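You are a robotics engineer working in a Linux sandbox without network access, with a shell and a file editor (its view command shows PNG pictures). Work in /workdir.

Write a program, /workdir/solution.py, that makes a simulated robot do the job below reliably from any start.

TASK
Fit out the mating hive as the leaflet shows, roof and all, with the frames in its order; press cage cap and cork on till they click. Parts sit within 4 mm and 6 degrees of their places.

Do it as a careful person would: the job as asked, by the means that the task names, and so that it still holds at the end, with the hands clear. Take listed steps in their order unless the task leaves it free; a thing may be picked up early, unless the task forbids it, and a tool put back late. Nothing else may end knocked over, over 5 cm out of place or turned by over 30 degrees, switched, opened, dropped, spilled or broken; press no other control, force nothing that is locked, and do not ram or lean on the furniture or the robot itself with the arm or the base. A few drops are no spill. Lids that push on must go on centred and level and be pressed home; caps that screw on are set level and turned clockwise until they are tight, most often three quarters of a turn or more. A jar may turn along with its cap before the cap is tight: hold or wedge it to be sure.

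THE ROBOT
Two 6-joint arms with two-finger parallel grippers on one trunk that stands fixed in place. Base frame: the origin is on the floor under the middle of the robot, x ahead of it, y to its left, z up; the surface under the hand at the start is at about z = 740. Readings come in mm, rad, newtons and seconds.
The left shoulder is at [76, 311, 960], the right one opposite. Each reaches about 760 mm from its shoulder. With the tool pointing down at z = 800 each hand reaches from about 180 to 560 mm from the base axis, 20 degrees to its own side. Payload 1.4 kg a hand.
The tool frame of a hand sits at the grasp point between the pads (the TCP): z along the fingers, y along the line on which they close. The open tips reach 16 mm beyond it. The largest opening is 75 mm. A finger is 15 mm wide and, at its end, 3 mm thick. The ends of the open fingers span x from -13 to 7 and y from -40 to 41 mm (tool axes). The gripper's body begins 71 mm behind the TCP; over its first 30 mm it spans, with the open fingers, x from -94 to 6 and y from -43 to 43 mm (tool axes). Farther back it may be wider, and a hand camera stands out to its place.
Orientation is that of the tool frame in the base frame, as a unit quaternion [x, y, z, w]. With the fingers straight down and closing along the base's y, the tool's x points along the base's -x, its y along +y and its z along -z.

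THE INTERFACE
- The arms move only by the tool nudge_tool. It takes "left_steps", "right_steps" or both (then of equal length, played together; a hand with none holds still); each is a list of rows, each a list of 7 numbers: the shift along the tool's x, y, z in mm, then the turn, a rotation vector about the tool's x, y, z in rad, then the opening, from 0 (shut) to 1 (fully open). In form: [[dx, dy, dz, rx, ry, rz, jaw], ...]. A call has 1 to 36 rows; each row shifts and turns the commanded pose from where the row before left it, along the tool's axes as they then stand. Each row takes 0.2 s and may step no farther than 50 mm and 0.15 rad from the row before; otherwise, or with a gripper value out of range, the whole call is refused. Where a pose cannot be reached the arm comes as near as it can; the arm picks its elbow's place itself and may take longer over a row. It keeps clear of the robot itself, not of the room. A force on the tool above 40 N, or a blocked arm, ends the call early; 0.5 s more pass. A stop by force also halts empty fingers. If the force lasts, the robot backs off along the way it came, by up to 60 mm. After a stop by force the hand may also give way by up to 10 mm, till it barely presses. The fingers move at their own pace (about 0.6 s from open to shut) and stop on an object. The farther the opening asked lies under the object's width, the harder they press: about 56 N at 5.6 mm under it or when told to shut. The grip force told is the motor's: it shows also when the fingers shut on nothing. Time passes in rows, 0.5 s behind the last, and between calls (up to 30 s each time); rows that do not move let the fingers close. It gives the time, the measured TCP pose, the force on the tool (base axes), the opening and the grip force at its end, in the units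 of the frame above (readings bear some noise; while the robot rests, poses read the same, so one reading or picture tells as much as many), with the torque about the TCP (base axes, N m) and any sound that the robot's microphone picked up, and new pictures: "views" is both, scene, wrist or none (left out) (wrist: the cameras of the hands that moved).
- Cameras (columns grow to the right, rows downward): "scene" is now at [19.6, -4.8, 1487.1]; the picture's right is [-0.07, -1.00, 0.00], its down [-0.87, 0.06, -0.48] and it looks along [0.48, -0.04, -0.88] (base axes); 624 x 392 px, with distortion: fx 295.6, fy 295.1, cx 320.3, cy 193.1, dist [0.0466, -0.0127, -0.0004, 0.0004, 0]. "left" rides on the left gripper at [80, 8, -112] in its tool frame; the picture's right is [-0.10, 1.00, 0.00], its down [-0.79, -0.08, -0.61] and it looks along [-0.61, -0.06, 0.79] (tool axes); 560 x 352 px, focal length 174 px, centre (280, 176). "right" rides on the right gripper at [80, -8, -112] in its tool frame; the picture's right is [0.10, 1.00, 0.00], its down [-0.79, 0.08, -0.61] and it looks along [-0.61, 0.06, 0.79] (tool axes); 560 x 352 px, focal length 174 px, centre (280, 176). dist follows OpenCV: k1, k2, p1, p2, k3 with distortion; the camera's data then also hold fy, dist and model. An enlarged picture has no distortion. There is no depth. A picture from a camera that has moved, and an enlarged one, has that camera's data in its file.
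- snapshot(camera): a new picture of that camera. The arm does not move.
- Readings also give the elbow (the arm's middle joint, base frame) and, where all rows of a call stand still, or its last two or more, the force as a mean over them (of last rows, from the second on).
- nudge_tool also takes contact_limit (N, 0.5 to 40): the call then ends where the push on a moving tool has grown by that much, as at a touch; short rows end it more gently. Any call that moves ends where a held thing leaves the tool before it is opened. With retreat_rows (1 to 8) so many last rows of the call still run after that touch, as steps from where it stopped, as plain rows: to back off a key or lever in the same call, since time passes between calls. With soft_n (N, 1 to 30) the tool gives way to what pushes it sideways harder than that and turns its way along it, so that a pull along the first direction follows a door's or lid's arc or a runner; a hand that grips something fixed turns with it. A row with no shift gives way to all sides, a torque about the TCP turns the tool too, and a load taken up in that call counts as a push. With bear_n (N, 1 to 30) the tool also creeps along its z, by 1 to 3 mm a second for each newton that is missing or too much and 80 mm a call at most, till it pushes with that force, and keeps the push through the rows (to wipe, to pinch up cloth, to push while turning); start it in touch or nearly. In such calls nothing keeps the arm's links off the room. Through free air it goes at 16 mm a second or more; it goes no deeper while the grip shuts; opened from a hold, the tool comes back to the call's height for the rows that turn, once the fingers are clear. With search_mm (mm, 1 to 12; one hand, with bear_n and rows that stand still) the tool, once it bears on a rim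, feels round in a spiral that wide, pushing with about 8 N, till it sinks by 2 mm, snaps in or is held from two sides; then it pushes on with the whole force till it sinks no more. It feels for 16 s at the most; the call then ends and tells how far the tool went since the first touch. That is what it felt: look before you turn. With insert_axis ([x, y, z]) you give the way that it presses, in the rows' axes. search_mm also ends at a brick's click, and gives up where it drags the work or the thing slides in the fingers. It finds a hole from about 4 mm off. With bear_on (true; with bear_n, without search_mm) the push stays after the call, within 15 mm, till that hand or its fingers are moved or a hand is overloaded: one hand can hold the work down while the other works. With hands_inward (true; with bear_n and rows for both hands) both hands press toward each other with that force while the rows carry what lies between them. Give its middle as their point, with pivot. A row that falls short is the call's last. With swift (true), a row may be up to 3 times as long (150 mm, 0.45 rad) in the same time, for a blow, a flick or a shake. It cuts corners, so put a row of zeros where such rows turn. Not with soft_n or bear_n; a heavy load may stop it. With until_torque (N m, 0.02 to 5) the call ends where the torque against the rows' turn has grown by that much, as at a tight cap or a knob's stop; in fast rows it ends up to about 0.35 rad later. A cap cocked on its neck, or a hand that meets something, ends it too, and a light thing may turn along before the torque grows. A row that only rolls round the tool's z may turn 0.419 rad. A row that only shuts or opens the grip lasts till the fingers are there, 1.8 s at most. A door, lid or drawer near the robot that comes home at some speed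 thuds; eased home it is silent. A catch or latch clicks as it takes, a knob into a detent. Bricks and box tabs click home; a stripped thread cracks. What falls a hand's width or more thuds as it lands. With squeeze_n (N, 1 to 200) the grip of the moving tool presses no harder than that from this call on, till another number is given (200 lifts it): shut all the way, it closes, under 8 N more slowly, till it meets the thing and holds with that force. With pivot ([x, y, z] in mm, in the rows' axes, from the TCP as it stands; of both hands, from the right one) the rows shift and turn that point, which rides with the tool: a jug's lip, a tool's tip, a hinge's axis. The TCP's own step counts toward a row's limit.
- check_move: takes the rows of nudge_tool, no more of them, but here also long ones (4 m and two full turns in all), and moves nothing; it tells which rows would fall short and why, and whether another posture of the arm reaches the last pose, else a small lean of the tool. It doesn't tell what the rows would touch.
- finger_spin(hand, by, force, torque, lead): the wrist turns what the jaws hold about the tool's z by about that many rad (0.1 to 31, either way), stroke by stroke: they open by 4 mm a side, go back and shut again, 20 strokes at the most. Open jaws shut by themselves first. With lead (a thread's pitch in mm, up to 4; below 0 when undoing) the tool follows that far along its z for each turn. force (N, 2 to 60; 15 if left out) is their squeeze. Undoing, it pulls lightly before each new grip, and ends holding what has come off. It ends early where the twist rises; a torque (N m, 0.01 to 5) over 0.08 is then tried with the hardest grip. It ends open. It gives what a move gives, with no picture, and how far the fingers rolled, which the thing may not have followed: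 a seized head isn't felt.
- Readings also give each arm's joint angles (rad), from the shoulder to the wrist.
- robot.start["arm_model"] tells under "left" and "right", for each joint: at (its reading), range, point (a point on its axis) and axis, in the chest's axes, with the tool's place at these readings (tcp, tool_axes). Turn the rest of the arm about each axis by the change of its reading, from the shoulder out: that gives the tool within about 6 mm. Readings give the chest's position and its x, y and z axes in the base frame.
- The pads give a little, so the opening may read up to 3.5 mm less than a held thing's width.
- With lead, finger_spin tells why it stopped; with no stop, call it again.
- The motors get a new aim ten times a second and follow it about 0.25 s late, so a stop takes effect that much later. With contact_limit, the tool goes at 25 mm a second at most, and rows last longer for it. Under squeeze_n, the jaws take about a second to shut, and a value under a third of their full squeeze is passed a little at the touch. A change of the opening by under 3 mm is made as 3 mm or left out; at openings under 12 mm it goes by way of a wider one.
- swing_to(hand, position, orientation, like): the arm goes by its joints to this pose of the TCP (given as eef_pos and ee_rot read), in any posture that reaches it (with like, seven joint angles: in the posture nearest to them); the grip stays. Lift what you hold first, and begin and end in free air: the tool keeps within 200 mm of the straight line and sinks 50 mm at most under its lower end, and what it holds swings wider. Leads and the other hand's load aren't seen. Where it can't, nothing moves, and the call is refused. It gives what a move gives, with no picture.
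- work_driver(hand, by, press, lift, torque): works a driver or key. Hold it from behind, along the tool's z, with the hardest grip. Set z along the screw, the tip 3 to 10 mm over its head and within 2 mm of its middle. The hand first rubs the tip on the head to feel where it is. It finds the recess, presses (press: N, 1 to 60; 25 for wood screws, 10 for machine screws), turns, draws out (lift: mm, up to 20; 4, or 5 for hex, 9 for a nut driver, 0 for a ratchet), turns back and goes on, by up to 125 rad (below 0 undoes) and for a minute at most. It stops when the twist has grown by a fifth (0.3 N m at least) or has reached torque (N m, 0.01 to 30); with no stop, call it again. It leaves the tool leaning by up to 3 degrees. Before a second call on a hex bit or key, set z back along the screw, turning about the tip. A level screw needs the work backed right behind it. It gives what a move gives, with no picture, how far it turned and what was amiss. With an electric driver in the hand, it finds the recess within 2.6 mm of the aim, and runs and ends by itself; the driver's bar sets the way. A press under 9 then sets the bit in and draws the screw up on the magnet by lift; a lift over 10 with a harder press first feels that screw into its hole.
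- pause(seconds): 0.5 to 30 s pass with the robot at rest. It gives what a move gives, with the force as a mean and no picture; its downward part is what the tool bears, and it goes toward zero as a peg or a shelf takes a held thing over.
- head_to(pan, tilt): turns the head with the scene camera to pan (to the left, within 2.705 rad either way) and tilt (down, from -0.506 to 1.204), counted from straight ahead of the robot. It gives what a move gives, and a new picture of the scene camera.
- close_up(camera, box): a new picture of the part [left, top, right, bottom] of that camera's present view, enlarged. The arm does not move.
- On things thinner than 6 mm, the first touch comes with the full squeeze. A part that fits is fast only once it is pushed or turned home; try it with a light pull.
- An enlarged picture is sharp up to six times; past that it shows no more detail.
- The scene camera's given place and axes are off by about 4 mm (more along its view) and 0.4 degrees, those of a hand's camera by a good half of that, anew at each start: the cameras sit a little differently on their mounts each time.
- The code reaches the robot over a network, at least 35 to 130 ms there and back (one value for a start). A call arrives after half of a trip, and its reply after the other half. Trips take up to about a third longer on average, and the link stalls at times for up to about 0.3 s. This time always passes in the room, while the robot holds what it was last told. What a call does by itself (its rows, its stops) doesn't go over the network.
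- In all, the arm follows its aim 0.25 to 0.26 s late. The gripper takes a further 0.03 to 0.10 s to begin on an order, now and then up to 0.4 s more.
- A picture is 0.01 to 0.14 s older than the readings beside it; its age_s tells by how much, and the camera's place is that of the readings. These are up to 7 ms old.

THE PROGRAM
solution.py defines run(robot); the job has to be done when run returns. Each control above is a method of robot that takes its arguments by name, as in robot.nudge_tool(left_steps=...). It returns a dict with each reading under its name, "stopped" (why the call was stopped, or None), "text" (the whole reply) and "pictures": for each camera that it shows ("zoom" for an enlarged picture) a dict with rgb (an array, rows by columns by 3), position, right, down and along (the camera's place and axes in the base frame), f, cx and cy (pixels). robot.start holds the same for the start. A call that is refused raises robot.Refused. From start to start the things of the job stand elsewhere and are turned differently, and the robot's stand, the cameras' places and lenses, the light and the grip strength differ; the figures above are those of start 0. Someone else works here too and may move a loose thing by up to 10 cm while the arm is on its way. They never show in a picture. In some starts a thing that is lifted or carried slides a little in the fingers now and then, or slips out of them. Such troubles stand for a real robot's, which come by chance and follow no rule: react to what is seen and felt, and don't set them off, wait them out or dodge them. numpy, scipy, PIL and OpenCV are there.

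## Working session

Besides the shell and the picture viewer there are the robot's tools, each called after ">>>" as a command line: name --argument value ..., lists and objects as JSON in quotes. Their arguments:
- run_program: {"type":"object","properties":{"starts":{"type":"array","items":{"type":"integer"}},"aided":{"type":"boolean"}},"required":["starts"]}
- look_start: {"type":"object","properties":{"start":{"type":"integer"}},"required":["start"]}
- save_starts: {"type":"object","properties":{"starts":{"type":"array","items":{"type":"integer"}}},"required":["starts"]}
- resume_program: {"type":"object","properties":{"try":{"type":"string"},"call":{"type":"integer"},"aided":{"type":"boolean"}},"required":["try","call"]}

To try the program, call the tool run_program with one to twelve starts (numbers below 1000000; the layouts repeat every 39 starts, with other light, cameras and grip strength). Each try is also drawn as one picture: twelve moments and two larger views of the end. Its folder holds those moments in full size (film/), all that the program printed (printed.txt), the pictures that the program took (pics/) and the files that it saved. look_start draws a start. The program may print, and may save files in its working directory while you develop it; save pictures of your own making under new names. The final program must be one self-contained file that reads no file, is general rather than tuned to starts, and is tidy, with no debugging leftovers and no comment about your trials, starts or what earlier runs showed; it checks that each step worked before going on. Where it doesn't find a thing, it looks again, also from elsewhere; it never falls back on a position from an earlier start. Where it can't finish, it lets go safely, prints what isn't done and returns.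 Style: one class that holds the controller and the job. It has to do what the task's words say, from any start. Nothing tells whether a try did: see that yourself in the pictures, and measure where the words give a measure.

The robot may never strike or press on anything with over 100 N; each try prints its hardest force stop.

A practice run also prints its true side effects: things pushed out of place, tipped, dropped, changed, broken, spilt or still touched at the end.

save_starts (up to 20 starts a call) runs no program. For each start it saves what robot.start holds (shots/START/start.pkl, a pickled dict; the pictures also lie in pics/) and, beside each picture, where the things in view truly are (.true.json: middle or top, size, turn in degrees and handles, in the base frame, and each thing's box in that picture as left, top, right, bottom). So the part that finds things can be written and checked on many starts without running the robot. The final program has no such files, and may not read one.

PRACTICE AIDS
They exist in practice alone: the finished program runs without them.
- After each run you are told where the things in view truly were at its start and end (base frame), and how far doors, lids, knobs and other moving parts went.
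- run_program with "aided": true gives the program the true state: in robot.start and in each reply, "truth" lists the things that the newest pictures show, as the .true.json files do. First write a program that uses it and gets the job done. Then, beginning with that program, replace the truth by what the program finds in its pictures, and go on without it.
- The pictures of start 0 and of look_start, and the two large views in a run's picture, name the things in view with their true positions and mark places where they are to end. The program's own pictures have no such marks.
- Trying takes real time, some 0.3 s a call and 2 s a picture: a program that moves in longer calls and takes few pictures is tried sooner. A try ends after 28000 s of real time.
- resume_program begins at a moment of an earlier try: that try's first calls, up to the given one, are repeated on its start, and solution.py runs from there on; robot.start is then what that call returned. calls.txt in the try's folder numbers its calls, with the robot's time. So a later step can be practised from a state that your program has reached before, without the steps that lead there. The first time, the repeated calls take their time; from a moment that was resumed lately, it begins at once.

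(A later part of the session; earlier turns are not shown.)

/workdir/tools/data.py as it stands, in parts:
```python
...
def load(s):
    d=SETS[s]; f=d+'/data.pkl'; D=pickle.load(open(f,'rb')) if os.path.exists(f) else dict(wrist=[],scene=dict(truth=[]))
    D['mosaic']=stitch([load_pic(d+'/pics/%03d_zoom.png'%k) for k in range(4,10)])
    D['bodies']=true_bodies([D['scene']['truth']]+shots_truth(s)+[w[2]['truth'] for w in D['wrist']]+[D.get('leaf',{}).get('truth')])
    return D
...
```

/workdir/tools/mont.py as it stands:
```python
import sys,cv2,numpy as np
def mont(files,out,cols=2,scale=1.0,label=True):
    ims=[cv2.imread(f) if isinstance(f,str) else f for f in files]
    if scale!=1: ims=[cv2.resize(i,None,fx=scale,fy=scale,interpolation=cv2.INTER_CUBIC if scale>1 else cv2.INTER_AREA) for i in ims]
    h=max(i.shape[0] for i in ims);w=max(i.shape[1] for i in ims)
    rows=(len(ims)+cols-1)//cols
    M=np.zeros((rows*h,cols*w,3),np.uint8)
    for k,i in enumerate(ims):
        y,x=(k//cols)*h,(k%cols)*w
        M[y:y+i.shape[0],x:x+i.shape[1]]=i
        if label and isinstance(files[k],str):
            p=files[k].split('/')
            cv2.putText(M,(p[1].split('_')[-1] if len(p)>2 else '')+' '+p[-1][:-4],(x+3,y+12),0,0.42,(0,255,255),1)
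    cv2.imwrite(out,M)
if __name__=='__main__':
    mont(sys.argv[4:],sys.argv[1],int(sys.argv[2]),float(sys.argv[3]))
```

```bash
cd /workdir && cat src/73_survey.py src/75_handle.py src/77_slide.py src/78_job.py src/79_run.py
```

```text
    # ------------------------------------------------------------ surveying

    def overview(self):
        """Views of the whole table from the head: a sharp one, stitched from enlarged parts, and a wide one."""
        for arm in self.arms.values():
            self.park(arm)
        if self.head:
            picture = self.order("snapshot", camera="scene")["pictures"]["scene"]
        else:
            picture = self.order("head_to", pan=0, tilt=0.95)["pictures"]["scene"]
        wide = view_of(picture, self.head.at if self.head else camera_pose(picture), self.blind_balls())
        pixels = project(wide, OVERVIEW)[0].clip(0, wide.size)
        tile = np.ceil((np.ptp(pixels, axis=0) / [24, 10]).max()) * np.array([8, 5])
        first = (pixels.min(0) + pixels.max(0) - tile * [3, 2]).clip(0, 2 * (wide.size - tile * [3, 2])) // 2
        tiles = [self.order("close_up", camera="scene", box=np.r_[corner, corner + tile].astype(int).tolist())["pictures"]["zoom"]
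                 for corner in first + tile * list(product(range(3), range(2)))]
        sharp = view_of(stitch(tiles), wide.at, wide.blind)
        sharp.table = wide.table = balance(sharp, TABLE_TONE)
        self.head = wide
        return sharp, wide

    def align(self, view):
        """Fits the head's pose and the things to each other; their sizes tell how the head stands to the table."""
        wanted = [thing for thing in self.things.values() if thing.kind != "leaflet" and not thing.base]
        play = [(self.riders(thing), on_table(thing, 15, 3 * DEG)[1]) for thing in wanted]
        play.append(([view], freedoms(view.at, [3, 3, 5, 0.4 * DEG, 0.4 * DEG, 0.4 * DEG])))
        fit([view], list(self.things.values()), wanted, play, (2, 2, 2))
        self.head.at = view.at

    def seek(self, names, views, least):
        """Searches views for missing things and keeps those that earn some credit, best first; gives the doubtful finds."""
        finds = {name: find(views, self.obstacles(), KINDS[name]) for name in names if name not in self.things}
        doubtful = []
        for name, thing in sorted(((n, t) for n, t in finds.items() if t), key=lambda entry: -credit(entry[1].proof)):
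            if credit(thing.proof) > least and fits_in(thing.kind, thing.at, self.obstacles(), 6):
                thing.name, self.things[name] = name, thing
            else:
                doubtful.append(thing)
        return doubtful

    def peek(self, points, needs, arms):
        """Looks from the best of some hands at the neediest points; gives a wide view and an enlarged one."""
        best = max((choose_viewpoint(arm, points, needs, self.obstacles(), self.dice) for arm in arms), key=lambda v: v.merit)
        self.travel(best.arm, best.tool)
        if not best.arm.calibrated:
            self.look(best.arm)
        wide = self.look(best.arm).views[0]
        gains = needs * sharpness(wide, self.obstacles(), points)
        centre = points[np.argmax((np.linalg.norm(points[:, None] - points, axis=2) < 100) @ gains)]
        return [wide, self.hand_view(best.arm, around(pose(centre), 110))]

    def recheck(self, view):
        """Follows the things that have slid, and forgets those that should show but don't."""
        for thing in self.obstacles():
            shown = proof([view], self.obstacles(), thing)
            if not thing.base and thing.kind in ("box", *CLEARING) and shown.share > 0.6 and credit(shown) < FAIR:
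                if self.refind(thing, [view], 125) < 0.2 and thing.kind != "box":
                    del self.things[thing.name]

    def survey(self):
        """Looks over the table, from the head and then from the hands, till every part is found."""
        sharp, wide = self.overview()
        self.recheck(sharp)
        views, unseen, first = [sharp], np.ones(len(TABLE_SPOTS)), self.ground is None
        for turn in range(9):
            doubtful = []
            for name in LARGE:
                if name != "feeder" or "rack" in self.things:
                    doubtful += self.seek([name], views + [wide] * (name == "leaflet"), FAIR - 0.02 * turn)
            if first and not turn:
                self.align(sharp)
            doubtful += self.seek(SMALL, views, SURE - 0.025 * turn)
            missing = [name for name in KINDS if name not in self.things and (first and turn < 4 or name in ("box", *(p.name for p in STEPS)))]
            uncalibrated = [arm for arm in self.arms.values() if not arm.calibrated]
            if not missing and not uncalibrated:
                if first:
                    self.ground = ConvexHull(np.concatenate([corners_of(thing)[:, :2] for thing in self.obstacles()])).equations
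                return True
            unseen *= (1 - 0.95 * sharpness(views[-1], self.obstacles(), TABLE_SPOTS)) * (
                gaps(np.c_[TABLE_SPOTS, 0 * unseen], self.obstacles()) > 5)
            marks = [(corner, 0.3 * bool(uncalibrated)) for thing in self.obstacles() for corner in thing.at[:3, 3] + 1.02 * (corners_of(thing)[:8] - thing.at[:3, 3])]
            marks += [(corners_of(thing).max(0) * Z + middle_of(thing) * [1, 1, 0], 60 * credit(thing.proof)) for thing in doubtful]
            views[1:] = self.peek(np.array([*TABLE_SPOTS, *(point for point, _ in marks)]),
                                  np.r_[unseen, [need for _, need in marks]], uncalibrated or self.arms.values())
        raise RuntimeError("nothing is seen of the " + ", ".join(missing))

    # ------------------------------------------------------------ taking and putting

    def pinch(self, thing, move):
        """Brings the fingers round a thing and shuts them."""
        arm, self.at_hand = self.arms[move.hand], thing
        self.travel(arm, thing.at @ move.tool @ BACKING[-1], move.openings[0])
        self.sight(arm, thing)
        weights = miss_weights((thing.at @ move.tool)[:3, 2], 0.7, 25)
        self.glide(arm, [thing.at @ move.tool @ BACKING[2]])
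        self.settle(arm, thing.at @ move.tool @ BACKING[2], 8 * Z, weights, 2.5, 2)
        self.sight(arm, thing, focus=around(thing.at @ move.tool, 45))
        goal = thing.at @ move.tool
        self.settle(arm, goal @ BACKING[2], 8 * Z, weights, 1.6, 4)
        for target in (goal @ BACKING[1], goal):
            self.glide(arm, [target], 6, no_loads)
            if (inverse(target) @ tool_of(arm))[2, 3] < -7:
                raise RuntimeError(f"the fingers met something by the {thing.name}")
        self.settle(arm, goal, 8 * Z, weights, 1.6, 3)
        self.set_jaws(arm, 0)
        if abs(arm.opening - move.width + 1) > min(3.5, move.width / 2 + 0.5):
            raise RuntimeError(f"the {thing.name} isn't between the fingers")
        return arm

    def take(self, thing, move):
        """Grasps a thing and lifts it clear."""
        arm = self.pinch(thing, move)
        off = inverse(tool_of(arm)) @ thing.at @ move.tool
        for rider in self.riders(thing):
            rider.base = None
        arm.held, arm.width, arm.origin, arm.way_out = thing, arm.opening, move, []
        arm.grip = arm.first_grip = pose(off[:3, 3] * [1, 0, 1], turn_of(off) * Y) @ inverse(move.tool)
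        if len(move.leave) > 1:
            self.glide(arm, pose(move.leave[1:, :3, 3] - move.leave[0, :3, 3]) @ tool_of(arm))
        return arm

    def let_go(self, arm, opening):
        """Opens the fingers and draws them back."""
        self.relax(arm)
        arm.held = None
        self.set_jaws(arm, opening)
        arm.sag = np.zeros(6)
        back = tool_of(arm) @ BACKING
        self.glide(arm, back[np.minimum.accumulate(solve(arm.hand, back)[1] > -0.03) | [True, False, False, False]])

    def feed(self, arm, at, point):
        """Brings the held thing to a pose in short strides; tells whether a point of it got there unhindered."""
        goal, point = at @ inverse(arm.grip), carry(arm.grip, point)
        way = carry(goal, point) - carry(tool_of(arm), point)
        count = int(np.linalg.norm(way) / 14) + 1
        for left in np.arange(count)[::-1] / count:
            target = pose(-left * way) @ goal
            self.glide(arm, [target], 5, no_loads)
            if (carry(target, point) - carry(tool_of(arm), point)) @ unit(way) > 5.5:
                return False
        return True

    def press(self, arm, force, till_click):
        """Pushes with the fingers, harder and harder up to a force."""
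        for newtons in np.arange(np.linalg.norm(force), 0, -7)[::-1]:
            if till_click and clicked(self.heard):
                break
            wrench = wrench_at(tool_of(arm)[:3, 3], newtons * unit(force))
            aim = arm.q + arm.sag + give(arm.hand, arm.q + offsets_of(arm), wrench)
            self.nudge(arm, [(arm.aim + aim) / 2, aim, aim])

    def set_down(self, arm, way, opening):
        """Puts the held thing on the table."""
        thing = arm.held
        self.travel(arm, way[-1] @ inverse(arm.grip))
        self.look(arm)
        self.glide(arm, [way[1] @ inverse(arm.grip)], 8)
        self.settle(arm, way[1] @ inverse(arm.grip), carry(arm.grip, thing.shape.middle), miss_weights(Z, 0.5, 60), 2, 3)
        self.feed(arm, pose(-2.5 * Z) @ way[0], thing.shape.middle)
        self.let_go(arm, opening)
        thing.at = pose((middle_of(thing) - carry(way[0], thing.shape.middle)) * [1, 1, 0]) @ way[0]
        self.sight(arm, thing)

    def insert(self, arm, part, way, gates, engaged):
        """Brings the held part in along its way (in its base's axes); where it catches, it is drawn back and aimed anew."""
        thing, base = arm.held, self.things[part.base]
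        inward = unit(way[0, :3, 3] - way[1, :3, 3])
        aside = np.array([X, np.cross(inward, X)])
        weights = miss_weights(base.at[:3, :3] @ inward, 0.35, max(np.linalg.norm(thing.shape.half[:2]), 25))
        covers = np.linalg.norm(thing.shape.half) > 120

        def line_up(at, point, within):
            """Looks and corrects till a point of the part stays where a pose in the base's axes wants it."""
            for turn in range(4):
                miss = correction(arm, base.at @ at @ inverse(arm.grip), carry(arm.grip, point), weights)[0]
                if turn and miss < 1.3 * within:
                    break
                self.settle(arm, base.at @ at @ inverse(arm.grip), carry(arm.grip, point), weights, within if turn else 2.5)
                if turn < 3:
                    self.look(arm, np.r_[corners_of(thing), around(thing.at @ pose(point), 40)], unsure=base, with_head=covers)

        self.heard, arm.way_out = "", base.at @ way
        for gate in sorted(gates, reverse=True):
            point, beyond = gates[gate], max([other for other in gates if other < gate], default=0)
            for attempt in range(8):
                dither = pose(1.1 * attempt ** 0.5 * np.array([np.cos(2.4 * attempt), np.sin(2.4 * attempt)]) @ aside)
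                if attempt or not engaged:
                    self.glide(arm, [base.at @ dither @ way[gate] @ inverse(arm.grip)], 8, no_loads)
                    line_up(dither @ way[gate], point, 1.6 if covers or beyond else 1.0)
                else:
                    squared = base.at @ way[0]
                    squared[:3, 3] += carry(thing.at, point) - carry(squared, point)
                    self.glide(arm, [squared @ inverse(arm.grip)], 4, no_loads)
                if self.feed(arm, base.at @ (way[beyond] if beyond else pose(1.5 * inward) @ dither @ way[0]), point):
                    break
            else:
                raise RuntimeError(f"the {thing.name} doesn't go in")
        if np.allclose(way[0, :3, 3], part.seat[:3, 3], atol=1):
            self.press(arm, base.at[:3, :3] @ inward * part.push, part.push == CLICKING_PUSH)
        if clicked(self.heard):
            self.clicked.add(part.name)

    # ------------------------------------------------------------ sliding

    def drag(self, thing, route):
        """Pinches a thing and slides it along as much of a route as one hold allows."""
        stroke = choose_stroke(thing.kind, route, self.obstacles(thing))
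        if not stroke:
            raise RuntimeError(f"no hand can slide the {thing.name}")
        arm = self.pinch(thing, stroke)
        grip = inverse(tool_of(arm)) @ thing.at
        try:
            self.glide(arm, stroke.join[1:] @ inverse(grip), 8,
                       lambda tools: drag_loads(thing.kind, tools @ grip, carry(tools, 10 * Z)))
        finally:
            at = tool_of(arm) @ grip
            self.shift(thing, pose((*at[:2, 3], TABLE), heading(at) * Z))
        self.let_go(arm, stroke.openings[1])
        self.sight(arm, thing)

    def shove(self, thing, stroke):
        """Moves a thing with a stroke of the shut fingers."""
        arm, way = self.arms[stroke.hand], inverse(thing.at) @ stroke.way
        change, self.at_hand = inverse(thing.at) @ stroke.end, thing
        self.travel(arm, stroke.way[0] @ BACKING[-1], 0)
        self.sight(arm, thing)
        way = thing.at @ way
        direction = unit(way[-1, :3, 3] - way[0, :3, 3])
        self.glide(arm, [way[0] @ BACKING[1]], 8)
        self.settle(arm, way[0] @ BACKING[1], 12 * Z, miss_weights(Z, 1, 15), 2, 3)
        self.glide(arm, way[:1], 6, no_loads)
        force = RUBS.get(thing.kind, 0.4) * (direction - 0.4 * Z)
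        self.glide(arm, way[1:], 6, lambda tools: wrench_at(carry(tools, 10 * Z), force))
        start, thing.at = thing.at, thing.at @ change
        self.glide(arm, pose(-5 * direction) @ way[-1] @ BACKING[[1, 3]])
        result = self.look(arm, unsure=thing, guesses=between(start, thing.at, [0.75, 0.5, 0]))
        if support(result, thing) < WELL_BORNE + 0.15:
            self.refind(thing, result.views, 70)

    # ------------------------------------------------------------ the job

    def stops_for(self, thing, kept_clear=()):
        """Ways to set a thing down that leave the floor before the entrance free."""
        apron = body("apron", self.things["box"].at)
        return free_stops(thing.kind, self.obstacles(thing), [apron, *kept_clear], self.ground)

    def plan(self, thing, goals, ignored=()):
        obstacles = self.obstacles(thing, *ignored)
        return choose_moves(grasps_of(thing.kind), lifting_way(thing.kind, thing.at, obstacles), goals,
                            partial(self.stops_for, thing), obstacles)

    def move_to_stop(self, thing, move):
        self.set_down(self.take(thing, move), move.join, move.openings[1])

    def bring_in_reach(self, thing, goal=None):
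        """Shoves a thing toward where a hand can take it, best with a grasp that suits the goal; tells whether it could."""
        grasps, obstacles = grasps_of(thing.kind), self.obstacles(thing)
        useful = np.tile(np.isfinite(rough_costs(grasps, turned_about(thing))).any((0, 1)), (2, 1))
        choices = [useful]
        if goal is not None:
            balls = carry_balls(goal[0] @ grasps.tools, hand_balls("left", grasps.widths + 9))
            suited = np.isfinite(rough_costs(grasps, [goal])[0]) & (gaps(balls, obstacles).min(1) > 1)
            choices.insert(0, useful & np.repeat(suited.reshape(2, -1, grasps.alike).any(2), grasps.alike, axis=1))
        for useful in choices if thing.kind in SHOVABLE else ():
            stroke = useful.any() and choose_shove(thing, grasps, useful, obstacles, self.dice)
            if stroke:
                self.shove(thing, stroke)
                return True
        return False

    def clear_away(self, thing, kept_clear):
        """Takes a loose thing a step toward a place where it is out of the way; tells whether it could."""
        moves = self.plan(thing, self.stops_for(thing, kept_clear))
        if moves:
            self.move_to_stop(thing, moves[0])
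        return bool(moves)

    def place_box(self):
        """Turns and slides the box toward where the arms can work on it; tells whether it already stands there."""
        stand = choose_stand(self.things, self.ground)
        if not stand:
            raise RuntimeError("there is no place where the box can be fitted out")
        for thing in stand.blockers[:1]:
            if not (self.clear_away(thing, [body("box", at) for at in stand.route] + [body("apron", stand.route[-1])])
                    or self.bring_in_reach(thing)):
                raise RuntimeError(f"the {thing.name} is in the box's way")
            return False
        if len(stand.route) > 1:
            self.drag(self.things["box"], smoothed(stand.route))
        return len(stand.route) == 1

    def make_room(self, thing, goal):
        """Clears away a loose thing that keeps the hand from a part or its seat; tells whether it could."""
        ends = np.array([[*middle_of(thing), 0], [*goal[-1, :3, 3], 0]])
        loose = [other for other in self.obstacles(thing) if other.kind in CLEARING and not other.base]
        loose = sorted((other for other in loose if gaps(ends, [other], 200.0).min() < 200),
                       key=lambda other: CLEARING[other.kind])
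        moves = self.plan(thing, [goal], loose)
        if not moves:
            return False
        for other in loose[::-1]:
            fewer = [kept for kept in loose if kept is not other]
            without = self.plan(thing, [goal], fewer)
            loose, moves = (fewer, without) if without else (loose, moves)
        hands = [body("hand", way[k] @ move.tool) for move in moves for way in (move.leave, move.join) for k in (0, -1)]
        return any(self.clear_away(other, hands) for other in loose)

    def is_fitted(self, part):
        thing = self.things[part.name]
        shift, turn = off_seat(part.kind, thing.at, self.things[part.base].at @ part.seat)
        return (np.linalg.norm(shift[:2]) < 3.2 and abs(shift[2]) < 4.5 and np.linalg.norm(turn) < 5 * DEG
                and (part.push < CLICKING_PUSH or part.name in self.clicked))

    def fit_part(self, part):
        """Takes a part a step toward its seat; tells whether it is there."""
        thing, base = self.things[part.name], self.things[part.base]
        seat, gate = base.at @ part.seat, min(part.gates)
        engaged = np.linalg.norm(off_seat(part.kind, thing.at, seat)[0]) < np.linalg.norm(part.way[gate, :3, 3] - part.seat[:3, 3]) + 8
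        if engaged:
            way, gates = np.array([part.seat, pose(part.way[gate, :3, 3])]), {1: part.gates[gate]}
            moves = choose_moves(grasps_of(part.kind), thing.at[None], [base.at @ way], list, self.obstacles(thing))
        else:
            way, gates = part.way, part.gates
            moves = self.plan(thing, [base.at @ way])
        if not moves or len(moves) > 1:
            if moves:
                self.move_to_stop(thing, moves[0])
            elif not (self.make_room(thing, base.at @ way) or self.bring_in_reach(thing, base.at @ way)):
                raise RuntimeError(f"no hand can bring the {part.name} to its place")
            return False
        way = inverse(base.at) @ moves[0].join
        arm = self.take(thing, moves[0])
        if not engaged:
            self.travel(arm, base.at @ way[-1] @ inverse(arm.grip))
            self.sight(arm, base, with_head=np.linalg.norm(thing.shape.half) > 120)
            self.glide(arm, base.at @ way[:max(gates):-1] @ inverse(arm.grip))
        self.insert(arm, part, way, gates, engaged)
        self.let_go(arm, moves[0].openings[1])
        return self.inspect(arm, part)

    def inspect(self, arm, part):
        """Looks at a part that has just been put; tells whether it sits right."""
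        thing, base = self.things[part.name], self.things[part.base]
        seats = base.at @ part.seat @ likenesses(part.kind)
        seat = seats[np.linalg.norm(turn_of(seats @ inverse(thing.at)), axis=1).argmin()]
        result = self.look(arm, np.r_[corners_of(thing), around(seat, 30)], loose=thing, guesses=[seat],
                           with_head=np.linalg.norm(thing.shape.half) > 120)
        if support(result, thing) < 0.2:
            raise RuntimeError(f"the {part.name} doesn't show at its place")
        if not self.is_fitted(part):
            return False
        shift, turn = off_seat(part.kind, thing.at, base.at @ part.seat)
        thing.at, thing.base = base.at @ part.seat @ pose(shift * [1, 1, 0], turn * Z), part.base
        return True

    # ------------------------------------------------------------ getting out of trouble

    def free_hand(self, arm):
        """Puts back what a hand still holds, or else opens it, and parks it."""
        if arm.parked:
            return
        self.relax(arm)
        if arm.held and arm.opening > max(arm.width - 4, 1.5) and len(arm.origin.leave) > 1:
            way, arm.way_out = arm.way_out, []
            if len(way):
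                outer = way[np.linalg.norm((way - way[0])[:, :3, 3], axis=1) > np.linalg.norm((arm.held.at - way[0])[:3, 3])]
                self.glide(arm, np.r_[outer[:-1], way[-1:]] @ inverse(arm.grip), 8, no_loads)
            self.set_down(arm, arm.origin.leave, arm.origin.openings[0])
        else:
            self.let_go(arm, max(arm.jaw, arm.opening + 10))
        self.park(arm)

    def persist(self, action):
        """Repeats an action till it tells that its aim is met, recovering from troubles; tells whether it was met."""
        troubles, shaken = 0, False
        for _ in range(24):
            try:
                if shaken:
                    for arm in self.arms.values():
                        self.free_hand(arm)
                    self.survey()
                    shaken = False
                if action():
                    return True
            except RuntimeError as trouble:
                print(f"Trouble: {trouble}.")
                troubles, shaken = troubles + 1, True
                if troubles > 7:
                    break
        return False

    def give_up(self):
        """Leaves both hands empty and clear, as far as that can be done."""
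        for arm, _ in product(self.arms.values(), range(3)):
            try:
                self.free_hand(arm)
            except RuntimeError as trouble:
                print(f"Trouble: {trouble}.")

    def run(self):
        stages = [("find the parts", self.survey), ("place the box", self.place_box),
                  *[(f"fit the {part.name}", partial(self.fit_part, part)) for part in STEPS]]
        while stages and self.persist(stages[0][1]):
            stages.pop(0)
        self.give_up()
        print("Not done: " + ", ".join(name for name, _ in stages) + "." if stages else "The hive is fitted out.")


def run(robot):
    HiveFitter(robot).run()
```

```bash
cd /workdir && cat build.py dev/hooks.py; ls dev tools; cat tools/mock.py tools/st.py tools/ev.sh tools/lg.sh
```

```text
import glob,sys
text=''.join(open(f).read() for f in sorted(glob.glob('/workdir/src/*.py')))
open('/workdir/dev/hive.py','w').write(text)
if len(sys.argv)>1:
    open('/workdir/solution.py','w').write(text+''.join('\n\n'+open('/workdir/dev/'+a+'.py').read() for a in sys.argv[1:] if a!='clean'))
import pickle, time, traceback, json
np.set_printoptions(precision=1,suppress=True,linewidth=200)
KIND={'hive box':'box','mouse guard':'guard','frame feeder':'feeder','feeder float':'float','queen cage':'cage','cage cap':'cap','feed cork':'cork','hive roof':'roof','frame rack':'rack'}
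def dd(A,B): return np.r_[B[:3,3]-A[:3,3],turn_of(B@inverse(A))/DEG]
def V(v,p=1): return '['+' '.join(('%.*f'%(p,x)).replace('-0.0','0').replace('.0','') if p else '%d'%round(x) for x in v)+']'
class Dev(HiveFitter):
    def __init__(s,robot):
        s.f=open('log.txt','w'); s.log=[]; s.t=0; s.n=0; s.truth=[]; s.t0=time.time(); s.looks=[]; s.np=0; s.alltruth={}
        super().__init__(robot)
    def say(s,*a): print('%d|%.0f'%(s.n,s.t),*a,file=s.f,flush=True)
    def state(s):
        return dict(things={n:(t.kind,t.at,t.base) for n,t in s.things.items()},ground=s.ground,clicked=set(s.clicked),head=s.head and Record(**{**vars(s.head),'image':None}),
            arms={h:{**vars(a),'held':a.held and a.held.name,'lens':None,'origin':a.origin} for h,a in s.arms.items()},n=s.n,t=s.t)
    def restore(s,S):
        s.things={n:Record(**{**vars(body(k,at,n)),'base':b}) for n,(k,at,b) in S['things'].items()}; s.ground,s.clicked,s.head,s.n=S['ground'],S['clicked'],S['head'],S['n']
        for h,a in S['arms'].items(): vars(s.arms[h]).update({**a,'lens':s.arms[h].lens,'held':a['held'] and s.things[a['held']]})
    def order(s,control,**k):
        s.n+=1
        try: r=super().order(control,**k)
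        except RuntimeError: s.n-=1; raise
        s.t=r.get('time_s',s.t); s.reply=r
        extra=[l for l in r.get('text','').split('\n') if l and not l.startswith(('time_s','left_','right_','chest','head pan','left joints','right joints','stops so far'))]
        if r.get('stopped') or (extra and control not in('snapshot','close_up','head_to')): s.say('   !',control,r.get('stopped'),extra)
        if r.get('truth') is not None and r.get('pictures'):
            s.truth=r['truth']
            for t in s.truth: s.alltruth[t['name']+(str(np.round(np.array(t['centre'])/15)) if t['name']=='brood frame' else '')]=t
        s.log.append((s.n,control,{h:(a.aim,a.q,a.opening,a.held and a.held.name,a.sag,a.slack,r.get(h+'_contact_force'),r.get(h+'_ft_torque')) for h,a in s.arms.items()},s.t))
        return r
    def force(s,arm): return V(s.reply.get(arm.hand+'_contact_force',[0]),0)
    def true_rel(s,thing,truth=None):
        "estimate minus truth of a thing's middle, relative to the box where it is seen"
        def T(th):
            c=[t for t in truth or s.truth or [] if KIND.get(t['name'],t['name'])==th.kind]
            return min(c,key=lambda t:np.linalg.norm(t['centre']-middle_of(th))) if c else None
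        t=T(thing)
        if not t: return ''
        e=middle_of(thing)-t['centre']; b=s.things.get('box'); tb=b and T(b); out='err'+V(e); tilt=np.arccos(thing.at[2,2].clip(-1,1))/DEG
        if t['tilt'] or tilt>2: out+=' tilt %s/%.0f'%(t['tilt'],tilt)
        if tb and thing is not b:
            eb=middle_of(b)-tb['centre']; loc=(np.array(t['centre'])-tb['centre'])@spin(Z,tb['yaw']*DEG)[:3,:3]+b.shape.middle-thing.shape.middle
            if np.linalg.norm(loc[:2])<150: out='rel'+V((e-eb)@b.at[:3,:3])+out[out.index(']')+1:]+' TRUE%s y%.0f'%(V(loc),wrap((t['yaw']-tb['yaw'])*DEG)/DEG)
        return out
    def look(s,arm,focus=None,unsure=None,loose=None,guesses=(),with_head=False):
        e0=tool_of(arm); g0=arm.grip if arm.held else None; pre=s.state(); t=time.time()
        r=super().look(arm,focus,unsure,loose,guesses,with_head); ch=[t for t in [arm.held,unsure,loose] if t]
        s.looks.append(dict(n=s.n,hand=arm.hand,pre=pre,post=s.state(),unsure=unsure and unsure.name,loose=loose and loose.name,guesses=guesses,views=[Record(**{**vars(v),'image':None}) for v in r.views],truth=s.truth))
        s.say('  look',arm.hand[0],V(dd(e0,tool_of(arm))),'' if g0 is None else 'grip'+V(dd(pose(),inverse(arm.grip)@g0)),'%.2f'%support(r),' ; '.join('%s %.2f %s'%(t.name[:5],support(r,t),s.true_rel(t)) for t in ch))
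        return r
    def settle(s,arm,goal,point,weights,within,tries=5):
        m0=correction(arm,goal,point,weights)[0]; n=s.n; super().settle(arm,goal,point,weights,within,tries)
        if s.n>n: s.say('  settle %.1f>%.1f/%d'%(m0,correction(arm,goal,point,weights)[0],s.n-n))
    def pinch(s,thing,move):
        s.say('PINCH',thing.name,move.hand,'cost %.1f'%move.cost,'open',V(move.openings,0),'tool',V(move.tool[:3,3],0),'z',V((thing.at@move.tool)[:3,2]*10,0),'at',V(middle_of(thing),0))
        try: return super().pinch(thing,move)
        finally: s.say('  opening',s.arms[move.hand].opening)
    def feed(s,arm,at,point):
        ok=super().feed(arm,at,point); s.say('  feed',ok,V(dd(at,arm.held.at)),s.force(arm)); return ok
    def press(s,arm,force,till):
        a=tool_of(arm); super().press(arm,force,till); s.say('  press',V(dd(a,tool_of(arm))),s.force(arm),s.heard)
    def drag(s,thing,route): s.say('DRAG',thing.name,V(dd(route[0],route[-1]),0)); super().drag(thing,route)
    def shove(s,thing,st): s.say('SHOVE',thing.name,V(dd(thing.at,st.end),0)); a=thing.at; super().shove(thing,st); s.say('  shoved',V(dd(a,thing.at),0))
    def move_to_stop(s,thing,m): s.say('STOP',thing.name,V(m.join[0,:3,3],0)); super().move_to_stop(thing,m)
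    def refind(s,thing,views,reach): a=thing.at; c=super().refind(thing,views,reach); s.say('  refind',thing.name,'%.2f'%c,V(dd(a,thing.at),0),s.true_rel(thing)); return c
    def inspect(s,arm,part):
        ok=super().inspect(arm,part); sh,tu=off_seat(part.kind,s.things[part.name].at,s.things[part.base].at@part.seat); s.say('RESULT',part.name,ok,V(sh),V(tu/DEG)); return ok
    def seek(s,names,views,least):
        had=set(s.things); d=super().seek(names,views,least); T=list(s.alltruth.values())
        new=[t for n,t in s.things.items() if n not in had]
        if new or d: s.say('  seek',' ; '.join('%s%s %.2f %s'%('?'*any(t is o for o in d),t.name[:9],credit(t.proof),s.true_rel(t,T)) for t in new+d))
        return d
    def survey(s):
        s.say('SURVEY'); first=not s.head; ok=super().survey()
        if first: s.leaf()
        return ok
    def leaf(s):
        if 'leaflet' in s.things:
            p=s.order('close_up',camera='scene',box=box_around(s.head,corners_of(s.things['leaflet']),2,6))['pictures']['zoom']; cv2.imwrite('leaf.png',p['rgb'][...,::-1])
    def persist(s,action):
        def logged():
            pickle.dump(s.state(),open('state%d.pkl'%s.n,'wb'))
            try: return action()
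            except RuntimeError as e: s.say('TROUBLE',e); raise
        return super().persist(logged)
    def close(s):
        pickle.dump(dict(log=s.log,looks=s.looks),open('data.pkl','wb')); s.say('real %.0f cpu %.0f'%(time.time()-s.t0,time.process_time()))
def main(robot,job):
    d=Dev(robot)
    try: job(d)
    except Exception: d.say(traceback.format_exc()); print('CRASH',traceback.format_exc()[-300:])
    finally: d.close()
dev:
__pycache__
exp1.py
exp2.py
exp3.py
exp4.py
exp_ctl.py
exp_probe.py
full.py
headfit.pkl
hive.py
hooks.py
kin.py
layouts.pkl
parts.py
src_v1
surv.py
vis.py
wristfit.pkl

tools:
a.py
all.sh
b1.py
bundle.py
cl.py
data.py
dbg.py
ev.sh
fr.py
fr2.py
fr3.py
fr4.py
g1.py
g2.py
g3.py
g4.py
g5.py
lg.sh
lk.py
looks.py
meas.py
mock.py
mont.py
p1.py
p2.py
p3.py
pr.py
prof.py
s1.py
st.py
stiff.py
sum.py
sum2.py
t1.py
t10.py
t2.py
t3.py
t4.py
t5.py
t6.py
t7.py
t8.py
t9.py
top.py
v1.py
"planning-only run of the whole job with ideal arms"
from data import *
import traceback
START=pickle.load(open('/workdir/shots/0/start.pkl','rb'))
class Fake: start=START
class Mock(HiveFitter):
    def __init__(s,W,verbose=False):
        super().__init__(Fake); s.things=W; s.ground=ConvexHull(np.concatenate([corners_of(t)[:,:2] for t in W.values()])).equations
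        for a in s.arms.values(): a.q=a.aim=solve(a.hand,PARKING[a.hand])[0]; a.parked=True
        s.ev=[]; s.v=verbose; s.rows=0; s.nl=0; s.width=0; s.target=None
    def say(s,t):
        s.ev.append(t)
        if s.v: print('  ',t,flush=True)
    def survey(s): return True
    def relax(s,arm): pass
    def drive(s,arm,path,speed,loads=None):
        P=paced(arm.hand,np.r_[[arm.q],path],speed); s.rows+=len(P)+4; T=forward(arm.hand,P)
        balls=np.concatenate([carry_balls(T,hand_balls(arm.hand,arm.opening)),arm_balls(arm.hand,P)[:,3:]],1)
        for o in s.obstacles(arm.held,s.target):
            g=gaps(balls,[o]).min()
            if g<-.5: s.say('HIT(%s %.0f)'%(o.name,g))
        if over_table(balls).min()<-2: s.say('HIT(table %.0f)'%over_table(balls).min())
        arm.q=arm.aim=P[-1]; arm.parked=False; arm.opening=arm.jaw if arm.jaw else arm.opening
        if arm.held: arm.held.at=tool_of(arm)@arm.grip
    def settle(s,arm,goal,point,weights,within,tries=5):
        q,r=solve(arm.hand,goal)
        if r<0: s.say('UNREACH')
        arm.q=q; s.rows+=10
        if arm.held: arm.held.at=tool_of(arm)@arm.grip
    def set_jaws(s,arm,o): arm.jaw=min(o,75); arm.opening=arm.jaw or s.width-1; s.rows+=5
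    def press(s,*a): s.heard='snap'; s.rows+=20
    def look(s,arm,*a,**k): s.nl+=1; return Record(borne={n:(1,100) for n in s.things},views=[])
    def pinch(s,thing,move): s.width=move.width; s.target=thing; return super().pinch(thing,move)
    def drag(s,thing,route): s.say('drag(%s)'%thing.name[:5]); super().drag(thing,route)
    def shove(s,thing,st): s.say('shove(%s,%s%.0f)'%(thing.name[:5],st.hand[0],st.merit)); s.target=thing; s.arms[st.hand].opening=0; super().shove(thing,st)
    def move_to_stop(s,thing,m): s.say('stop(%s,%s%.0f)'%(thing.name[:5],m.hand[0],m.cost)); super().move_to_stop(thing,m)
    def insert(s,arm,part,way,gates,engaged):
        s.say('%s:%s%.0f'%(part.name[:3],arm.hand[0],arm.origin.cost)); super().insert(arm,part,way,gates,engaged); s.eng=engaged
    def inspect(s,arm,part):
        th=s.things[part.name]; seat=s.things[part.base].at@part.seat
        if part.name!='guard' or s.eng:
            c=seat@likenesses(part.kind); th.at=c[np.linalg.norm(turn_of(c@inverse(th.at)),axis=1).argmin()]
        return super().inspect(arm,part)
    def persist(s,action):
        for _ in range(12):
            try:
                if action(): return True
            except RuntimeError as e: s.say('FAIL(%s)'%e); return False
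        s.say('FAIL(loop)')
def failed(k):
    m=Mock(layouts()[k],True)
    for n,(kind,at,base) in pickle.load(open('/tmp/f/%d.pkl'%k,'rb')).items(): m.things[n].at,m.things[n].base=at,base
    return m
if __name__=='__main__':
    import io,contextlib
    for k in map(int,sys.argv[1:]):
        t=time.time(); m=Mock(layouts()[k],not os.environ.get('QUIET'))
        try:
            with contextlib.redirect_stdout(sys.stdout if m.v else io.StringIO()): m.run()
        except Exception: m.say(traceback.format_exc())
        if any('FAIL' in e for e in m.ev):
            from top import top
            os.makedirs('/tmp/f',exist_ok=True); pickle.dump({n:(t.kind,t.at,t.base) for n,t in m.things.items()},open('/tmp/f/%d.pkl'%k,'wb'))
            cv2.imwrite('/tmp/f/%d.png'%k,top(m.things.values(),k=.42,title='%d %s'%(k,m.ev[-1][:60])))
        print(k,'%.0fs sim%.0f looks%d'%(time.time()-t,m.rows*.2,m.nl),' '.join(m.ev),flush=True)
from mock import *
from top import top
def restore(S,verbose=True):
    m=Mock(layouts()[0],verbose); m.things={n:Record(**{**vars(body(k,at,n)),'base':b}) for n,(k,at,b) in S['things'].items()}; m.ground,m.clicked,m.head=S['ground'],S['clicked'],S['head']
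    for h,a in S['arms'].items(): vars(m.arms[h]).update({**a,'lens':m.arms[h].lens,'held':a['held'] and m.things[a['held']]})
    return m
def state(run,n): return pickle.load(open(f'/workdir/runs/{run}/state{n}.pkl','rb'))
def data(run): return pickle.load(open(f'/workdir/runs/{run}/data.pkl','rb'))
#!/bin/bash
# main events only
awk -F'|' -v a=${2:-0} -v b=${3:-99999} '$1+0>=a && $1+0<=b' runs/$1/log.txt | grep -E "TROUBLE|RESULT|DRAG|SHOVE|shoved|STOP|  ! |Error|real|refind" | sed -E 's/ +/ /g; s/; the commanded pose is now the measured one//g' | cut -c1-${W:-130}
#!/bin/bash
# lg.sh run from to : condensed log between call numbers
awk -F'|' -v a=${2:-0} -v b=${3:-99999} '$1+0>=a && $1+0<=b' runs/$1/log.txt | grep -v "  seek" | sed -E 's/ ; box [0-9.]+ err.*//; s/ +/ /g; s/the commanded pose is now the measured one//g' | cut -c1-${W:-150}
```

```bash
cd /workdir && ls runs | tail -12; ls runs/023* ; cat tools/data.py tools/top.py tools/all.sh; cat dev/full.py; python3 - <<'E'
import json
t=json.load(open('/workdir/shots/0/pics/000_scene.true.json'))
print(str(t)[:1500])
E
```

```text
021_start23
021_start27
021_start28
021_start4
022_start0
022_start10
022_start19
022_start5
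023_start0
023_start14
023_start19
023_start5
runs/023_start0:
calls.txt
data.pkl
film
film.png
leaf.png
log.txt
pics
printed.txt
solution.py
state0.pkl
state124.pkl
state155.pkl
state19.pkl
state30.pkl
state37.pkl
state398.pkl
state434.pkl
state441.pkl
state449.pkl
state457.pkl
state482.pkl
state521.pkl
state559.pkl
state63.pkl
state710.pkl
state755.pkl
state767.pkl
state774.pkl
state781.pkl
state788.pkl
state95.pkl

runs/023_start14:
calls.txt
data.pkl
film
film.png
leaf.png
log.txt
pics
printed.txt
solution.py
state0.pkl
state117.pkl
state160.pkl
state179.pkl
state19.pkl
state201.pkl
state40.pkl
state407.pkl
state435.pkl
state445.pkl
state455.pkl
state469.pkl
state478.pkl
state492.pkl
state502.pkl
state514.pkl
state524.pkl
state538.pkl
state546.pkl
state56.pkl
state568.pkl
state575.pkl
state585.pkl
state595.pkl
state604.pkl
state613.pkl
state77.pkl
state98.pkl

runs/023_start19:
calls.txt
data.pkl
film
film.png
leaf.png
log.txt
pics
printed.txt
solution.py
state0.pkl
state139.pkl
state157.pkl
state19.pkl
state33.pkl
state330.pkl
state372.pkl
state393.pkl
state430.pkl
state452.pkl
state500.pkl
state51.pkl
state545.pkl
state624.pkl
state658.pkl
state736.pkl
state75.pkl
state761.pkl
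state782.pkl
state805.pkl
state825.pkl
state845.pkl
state864.pkl
state883.pkl

runs/023_start5:
calls.txt
data.pkl
film
film.png
leaf.png
log.txt
pics
printed.txt
solution.py
state0.pkl
state118.pkl
state137.pkl
state170.pkl
state19.pkl
state199.pkl
state231.pkl
state263.pkl
state294.pkl
state325.pkl
state356.pkl
state37.pkl
state58.pkl
state71.pkl
state82.pkl
state91.pkl
state98.pkl
import sys; sys.path[:0]=['/workdir/dev','/workdir/tools']
import pickle,glob,json,time,os
import hive
from hive import *
from mont import mont
np.set_printoptions(precision=2,suppress=True,linewidth=170)
KIND={'hive box':'box','mouse guard':'guard','frame feeder':'feeder','feeder float':'float','queen cage':'cage','cage cap':'cap','feed cork':'cork','hive roof':'roof','frame rack':'rack'}
def true_body(t):
    k=KIND.get(t['name'],t['name'])
    if k not in SHAPES: return None
    S=SHAPES[k]; R=spin(Z,t['yaw']*DEG)@spin(X,t['tilt']*DEG if k=='guard' else 0)
    at=pose(t['centre'])@R@pose(-S.middle)
    if k=='leaflet': return body(k,pose(np.r_[t['centre'][:2],740])@spin(Z,t['yaw']*DEG)@pose([0,-3.5,0],[-26.8*DEG,0,0]))
    if t['tilt']==0: at[2,3]=t['foot_top_z'][0]
    elif k=='guard' and t['tilt']==60: at[2,3]-=carry(at,S.hull)[:,2].min()-740
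    return body(k,at)
def true_bodies(lists):
    out=[]
    for L in lists:
        for t in L or []:
            b=true_body(t)
            if b is None: continue
            if any(o.kind==b.kind and (b.kind!='brood frame' or np.linalg.norm(o.at[:3,3]-b.at[:3,3])<15) for o in out): continue
            if any(o.kind==b.kind for o in out): b.name+=' 2'
            out.append(b)
    return out
def shots_truth(s): return [json.load(open(f))['things'] for f in glob.glob(f'/workdir/shots/{s%39}/pics/*.true.json')]
def load_pic(f):
    p={k:(np.array(v) if isinstance(v,list) else v) for k,v in json.load(open(f[:-4]+'.json')).items()}; p['rgb']=cv2.imread(f)[...,::-1].copy(); return p
SETS={int(d.split('start')[1]):d for d in sorted(glob.glob('/workdir/runs/010_*')+glob.glob('/workdir/runs/013_*'))}
def load(s):
    d=SETS[s]; f=d+'/data.pkl'; D=pickle.load(open(f,'rb')) if os.path.exists(f) else dict(wrist=[],scene=dict(truth=[]))
    D['mosaic']=stitch([load_pic(d+'/pics/%03d_zoom.png'%k) for k in range(4,10)])
    D['bodies']=true_bodies([D['scene']['truth']]+shots_truth(s)+[w[2]['truth'] for w in D['wrist']]+[D.get('leaf',{}).get('truth')])
    return D
def read(r,h):
    return pose(r[h+'_eef_pos'],Rotation.from_quat(r[h+'_ee_rot']).as_rotvec())
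def diff(A,B): return np.r_[B[:3,3]-A[:3,3],turn_of(B@inverse(A))/DEG]
def draw(v,bodies,wanted=None,k=1,col=(255,255,0),crop=None):
    im=cv2.resize(v.image[...,::-1].clip(0,255).astype(np.uint8),None,fx=k,fy=k,interpolation=cv2.INTER_CUBIC)
    if not bodies: return im
    px=(outline(v,bodies,wanted or bodies,300).pixels+0.5)*k-0.5
    for u in px.round().astype(int): im[u[1]:u[1]+1,u[0]:u[0]+1]=col
    if crop and len(px):
        lo=np.maximum(px.min(0)-crop,0).astype(int); hi=(px.max(0)+crop).astype(int); im=im[lo[1]:hi[1],lo[0]:hi[0]]
    return im
FLAT=lambda b,s=3,a=1.5:freedoms(pose(b.at[:3,3]),[s,s,0,0,0,a*DEG])
def fitted_views(s,D=None):
    D=D or load(s); HF=pickle.load(open('/workdir/dev/headfit.pkl','rb')); WF=pickle.load(open('/workdir/dev/wristfit.pkl','rb'))
    B=[body(k,at,n) for k,n,at in HF[s][1]]; V=[view_of(D['mosaic'],HF[s][0])]; V[0].cam='scene'
    for (h,T,r),w in zip(D['wrist'],WF[s] if s!=12 else []):
        V.append(view_of(r['pictures'][h],w[3],carry_balls(w[2],hand_balls(h,75))+[0,0,0,3])); V[-1].cam=h
    for v in V: v.table=balance(v,TABLE_TONE)
    return B,V
def rays_of(v,px): return unit(np.c_[(px-v.centre)/v.f,np.ones(len(px))])@v.at[:3,:3].T

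def layout(s):
    B=true_bodies(shots_truth(s)) if s not in SETS else load(s)['bodies']
    W={b.name.replace('brood frame 2','second brood frame'):b for b in B}
    for n,b in W.items(): b.name=n
    return W
def layouts():
    f='/workdir/dev/layouts.pkl'
    if not os.path.exists(f): pickle.dump([{n:(b.kind,b.at) for n,b in layout(s).items()} for s in range(39)],open(f,'wb'))
    return [{n:body(k,at,n) for n,(k,at) in L.items()} for L in pickle.load(open(f,'rb'))]
from data import *
def top(things,extra=(),balls=(),k=.7,title=''):
    im=np.full((int(760*k),int(1400*k),3),235,np.uint8); P=lambda p:np.c_[(700-p[:,1])*k,(860-p[:,0])*k].round().astype(np.int32)
    col={'yellow':(60,190,210),'wood':(130,180,210),'ply':(150,190,215),'oak':(90,130,170),'dark':(50,60,80),'green':(60,140,40),'white':(255,255,255),'red':(30,30,220),'steel':(150,150,150),'zinc':(160,150,140),'paper':(250,250,250),'lemon':(0,240,240),'orange':(0,130,250),'brown':(30,60,100),'cork':(120,160,200),'comb':(30,80,120),'table':(200,200,255),'black':(0,0,0)}
    names=list(COLOURS); items=[(carry(t.at,p.corners),col[names[p.paint]]) for t in [*things,*extra] for p in t.shape.pieces]
    for c,co in sorted(items,key=lambda e:e[0][:,2].max()):
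        h=cv2.convexHull(P(c)); cv2.fillConvexPoly(im,h,co); cv2.polylines(im,[h],True,(0,0,0),1)
    for b in np.reshape(balls,(-1,4)): cv2.circle(im,tuple(map(int,P(b[None])[0])),max(1,int(b[3]*k)),(255,0,0),1)
    for h in HANDS:
        for r in (520,690): cv2.circle(im,tuple(map(int,P(shoulder(h)[None])[0])),int(r*k),(180,180,180),1)
    cv2.putText(im,title,(5,15),0,.5,(0,0,0)); return im
#!/bin/bash
# all.sh script out starts...
export OMP_NUM_THREADS=1; s=$1; o=$2; shift 2; rm -f $o
echo "$@" | tr ' ' '\n' | xargs -P 2 -I{} sh -c "QUIET=1 python3 /workdir/tools/$s {} >> $o 2>&1"
sort -n $o -o $o
def run(robot): main(robot,lambda d:d.run())
{'time_s': 0.0, 'things': [{'name': 'hive box', 'centre': [496.0, 12.0, 807.0], 'size': [238.0, 169.0, 135.0], 'yaw': -83.0, 'tilt': 0, 'foot_top_z': [740.0, 875.0], 'box': [250, 116, 348, 203]}, {'name': 'landing board', 'centre': [617.0, 245.0, 753.0], 'size': [90.0, 79.0, 26.0], 'yaw': 170.0, 'tilt': 0, 'foot_top_z': [740.0, 766.0], 'box': [208, 132, 241, 156]}, {'name': 'mouse guard', 'centre': [760.0, 351.0, 745.0], 'size': [80.0, 26.0, 56.0], 'yaw': -179.0, 'tilt': 60, 'foot_top_z': [720.0, 771.0], 'box': [185, 99, 207, 123]}, {'name': 'foundation frame', 'centre': [457.0, 357.0, 797.0], 'size': [19.0, 146.0, 94.0], 'yaw': -97.0, 'tilt': 0, 'foot_top_z': [750.0, 844.0], 'box': [151, 150, 181, 210]}, {'name': 'brood frame', 'centre': [447.0, 278.0, 797.0], 'size': [19.0, 146.0, 94.0], 'yaw': -97.0, 'tilt': 0, 'foot_top_z': [750.0, 844.0], 'box': [185, 152, 216, 212]}, {'name': 'brood frame', 'centre': [462.0, 397.0, 797.0], 'size': [19.0, 146.0, 94.0], 'yaw': -97.0, 'tilt': 0, 'foot_top_z': [750.0, 844.0], 'box': [135, 150, 165, 209]}, {'name': 'honey frame', 'centre': [452.0, 317.0, 797.0], 'size': [19.0, 146.0, 94.0], 'yaw':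 -97.0, 'tilt': 0, 'foot_top_z': [750.0, 844.0], 'box': [168, 151, 195, 211]}, {'name': 'frame feeder', 'centre': [321.0, 204.0, 787.0], 'size': [46.0, 146.0, 94.0], 'yaw': 1.0, 'tilt': 0, 'foot_top_z': [740.0, 834.0], 'box': [189, 209, 254, 244]}, {'name': 'feeder float', 'centre': [642.0, -65.0, 782.0], 'size': [34.0, 104.0, 84.0], 'yaw': 1.0, 'ti
```

View /workdir/start0/pics/000_scene.png

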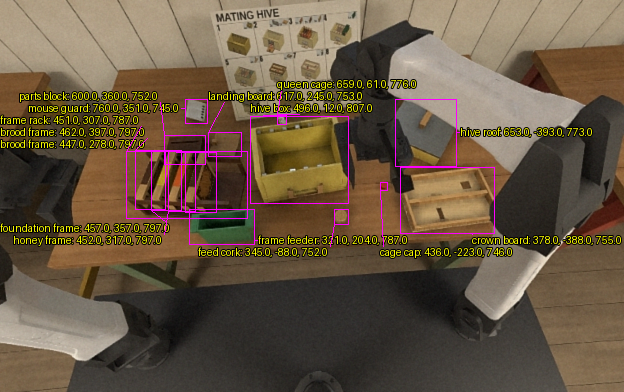

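```bash
cd /workdir && grep -l -i "left the tool\|leaves the tool\|held thing" runs/*/calls.txt runs/*/log.txt runs/*/printed.txt 2>/dev/null | head -30; grep -i -h "held thing" runs/*/log.txt runs/*/printed.txt | cut -c1-200 | head; head -c 600 runs/023_start14/calls.txt; ls runs | cut -d_ -f1 | uniq -c | tr '\n' ' '
```

```text
runs/016_start20/log.txt
runs/016_start31/log.txt
runs/023_start14/log.txt
runs/023_start19/log.txt
runs/023_start14/printed.txt
runs/023_start19/printed.txt
174|338    ! nudge_tool stopped in row 7 (left hand): the held thing left the tool; the commanded pose is now the measured one ['heard: thud', 'stops so far: 1, the hardest at 41 N', 'stopped in row 7
175|339   TROUBLE the left arm was stopped: stopped in row 7 (left hand): the held thing left the tool; the commanded pose is now the measured one
151|255    ! nudge_tool stopped in row 6 (right hand): the held thing left the tool; the commanded pose is now the measured one ['stopped in row 6 (right hand): the held thing left the tool; the comma
152|256   TROUBLE the right arm was stopped: stopped in row 6 (right hand): the held thing left the tool; the commanded pose is now the measured one
176|304    ! nudge_tool stopped in row 6 (right hand): the held thing left the tool; the commanded pose is now the measured one ['stopped in row 6 (right hand): the held thing left the tool; the comma
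177|305   TROUBLE the right arm was stopped: stopped in row 6 (right hand): the held thing left the tool; the commanded pose is now the measured one
422|630    ! nudge_tool stopped in row 8 (left hand): the held thing left the tool; the commanded pose is now the measured one ['stopped in row 8 (left hand): the held thing left the tool; the command
423|630 TROUBLE the left arm was stopped in row 8 (left hand): the held thing left the tool; the commanded pose is now the measured one
748|982    ! nudge_tool stopped in row 1 (right hand): the held thing left the tool; the commanded pose is now the measured one ['stopped in row 1 (right hand): the held thing left the tool; the comma
749|983 TROUBLE the right arm was stopped in row 1 (right hand): the held thing left the tool; the commanded pose is now the measured one
1 3.0 s nudge_tool
2 6.4 s nudge_tool
3 7.7 s head_to
4 7.8 s close_up
5 7.9 s close_up
6 8.0 s close_up
7 8.1 s close_up
8 8.2 s close_up
9 8.3 s close_up
10 25.7 s nudge_tool
11 25.8 s snapshot
12 26.0 s snapshot
13 26.3 s close_up
14 36.9 s nudge_tool
15 40.7 s nudge_tool
16 40.9 s snapshot
17 41.1 s snapshot
18 41.3 s close_up
19 41.5 s close_up
20 51.4 s nudge_tool
21 51.5 s snapshot
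22 53.0 s nudge_tool
23 54.0 s nudge_tool
24 54.1 s close_up
25 55.4 s nudge_tool
26 56.4 s nudge_tool
27 58.1 s nudge_tool
28 59.9 s nudge_tool
29 60.9 s nudge_tool
30 62.6 s nudge_tool
31 64.2 s nudge_tool
      1 002       1 004       2 005       3 006       1 007       2 008       2 009      12 010       1 011       1 012      10 013       4 014       1 015       4 016       4 017       2 018       1 019       4 020       4 021       4 022       4 023 
```

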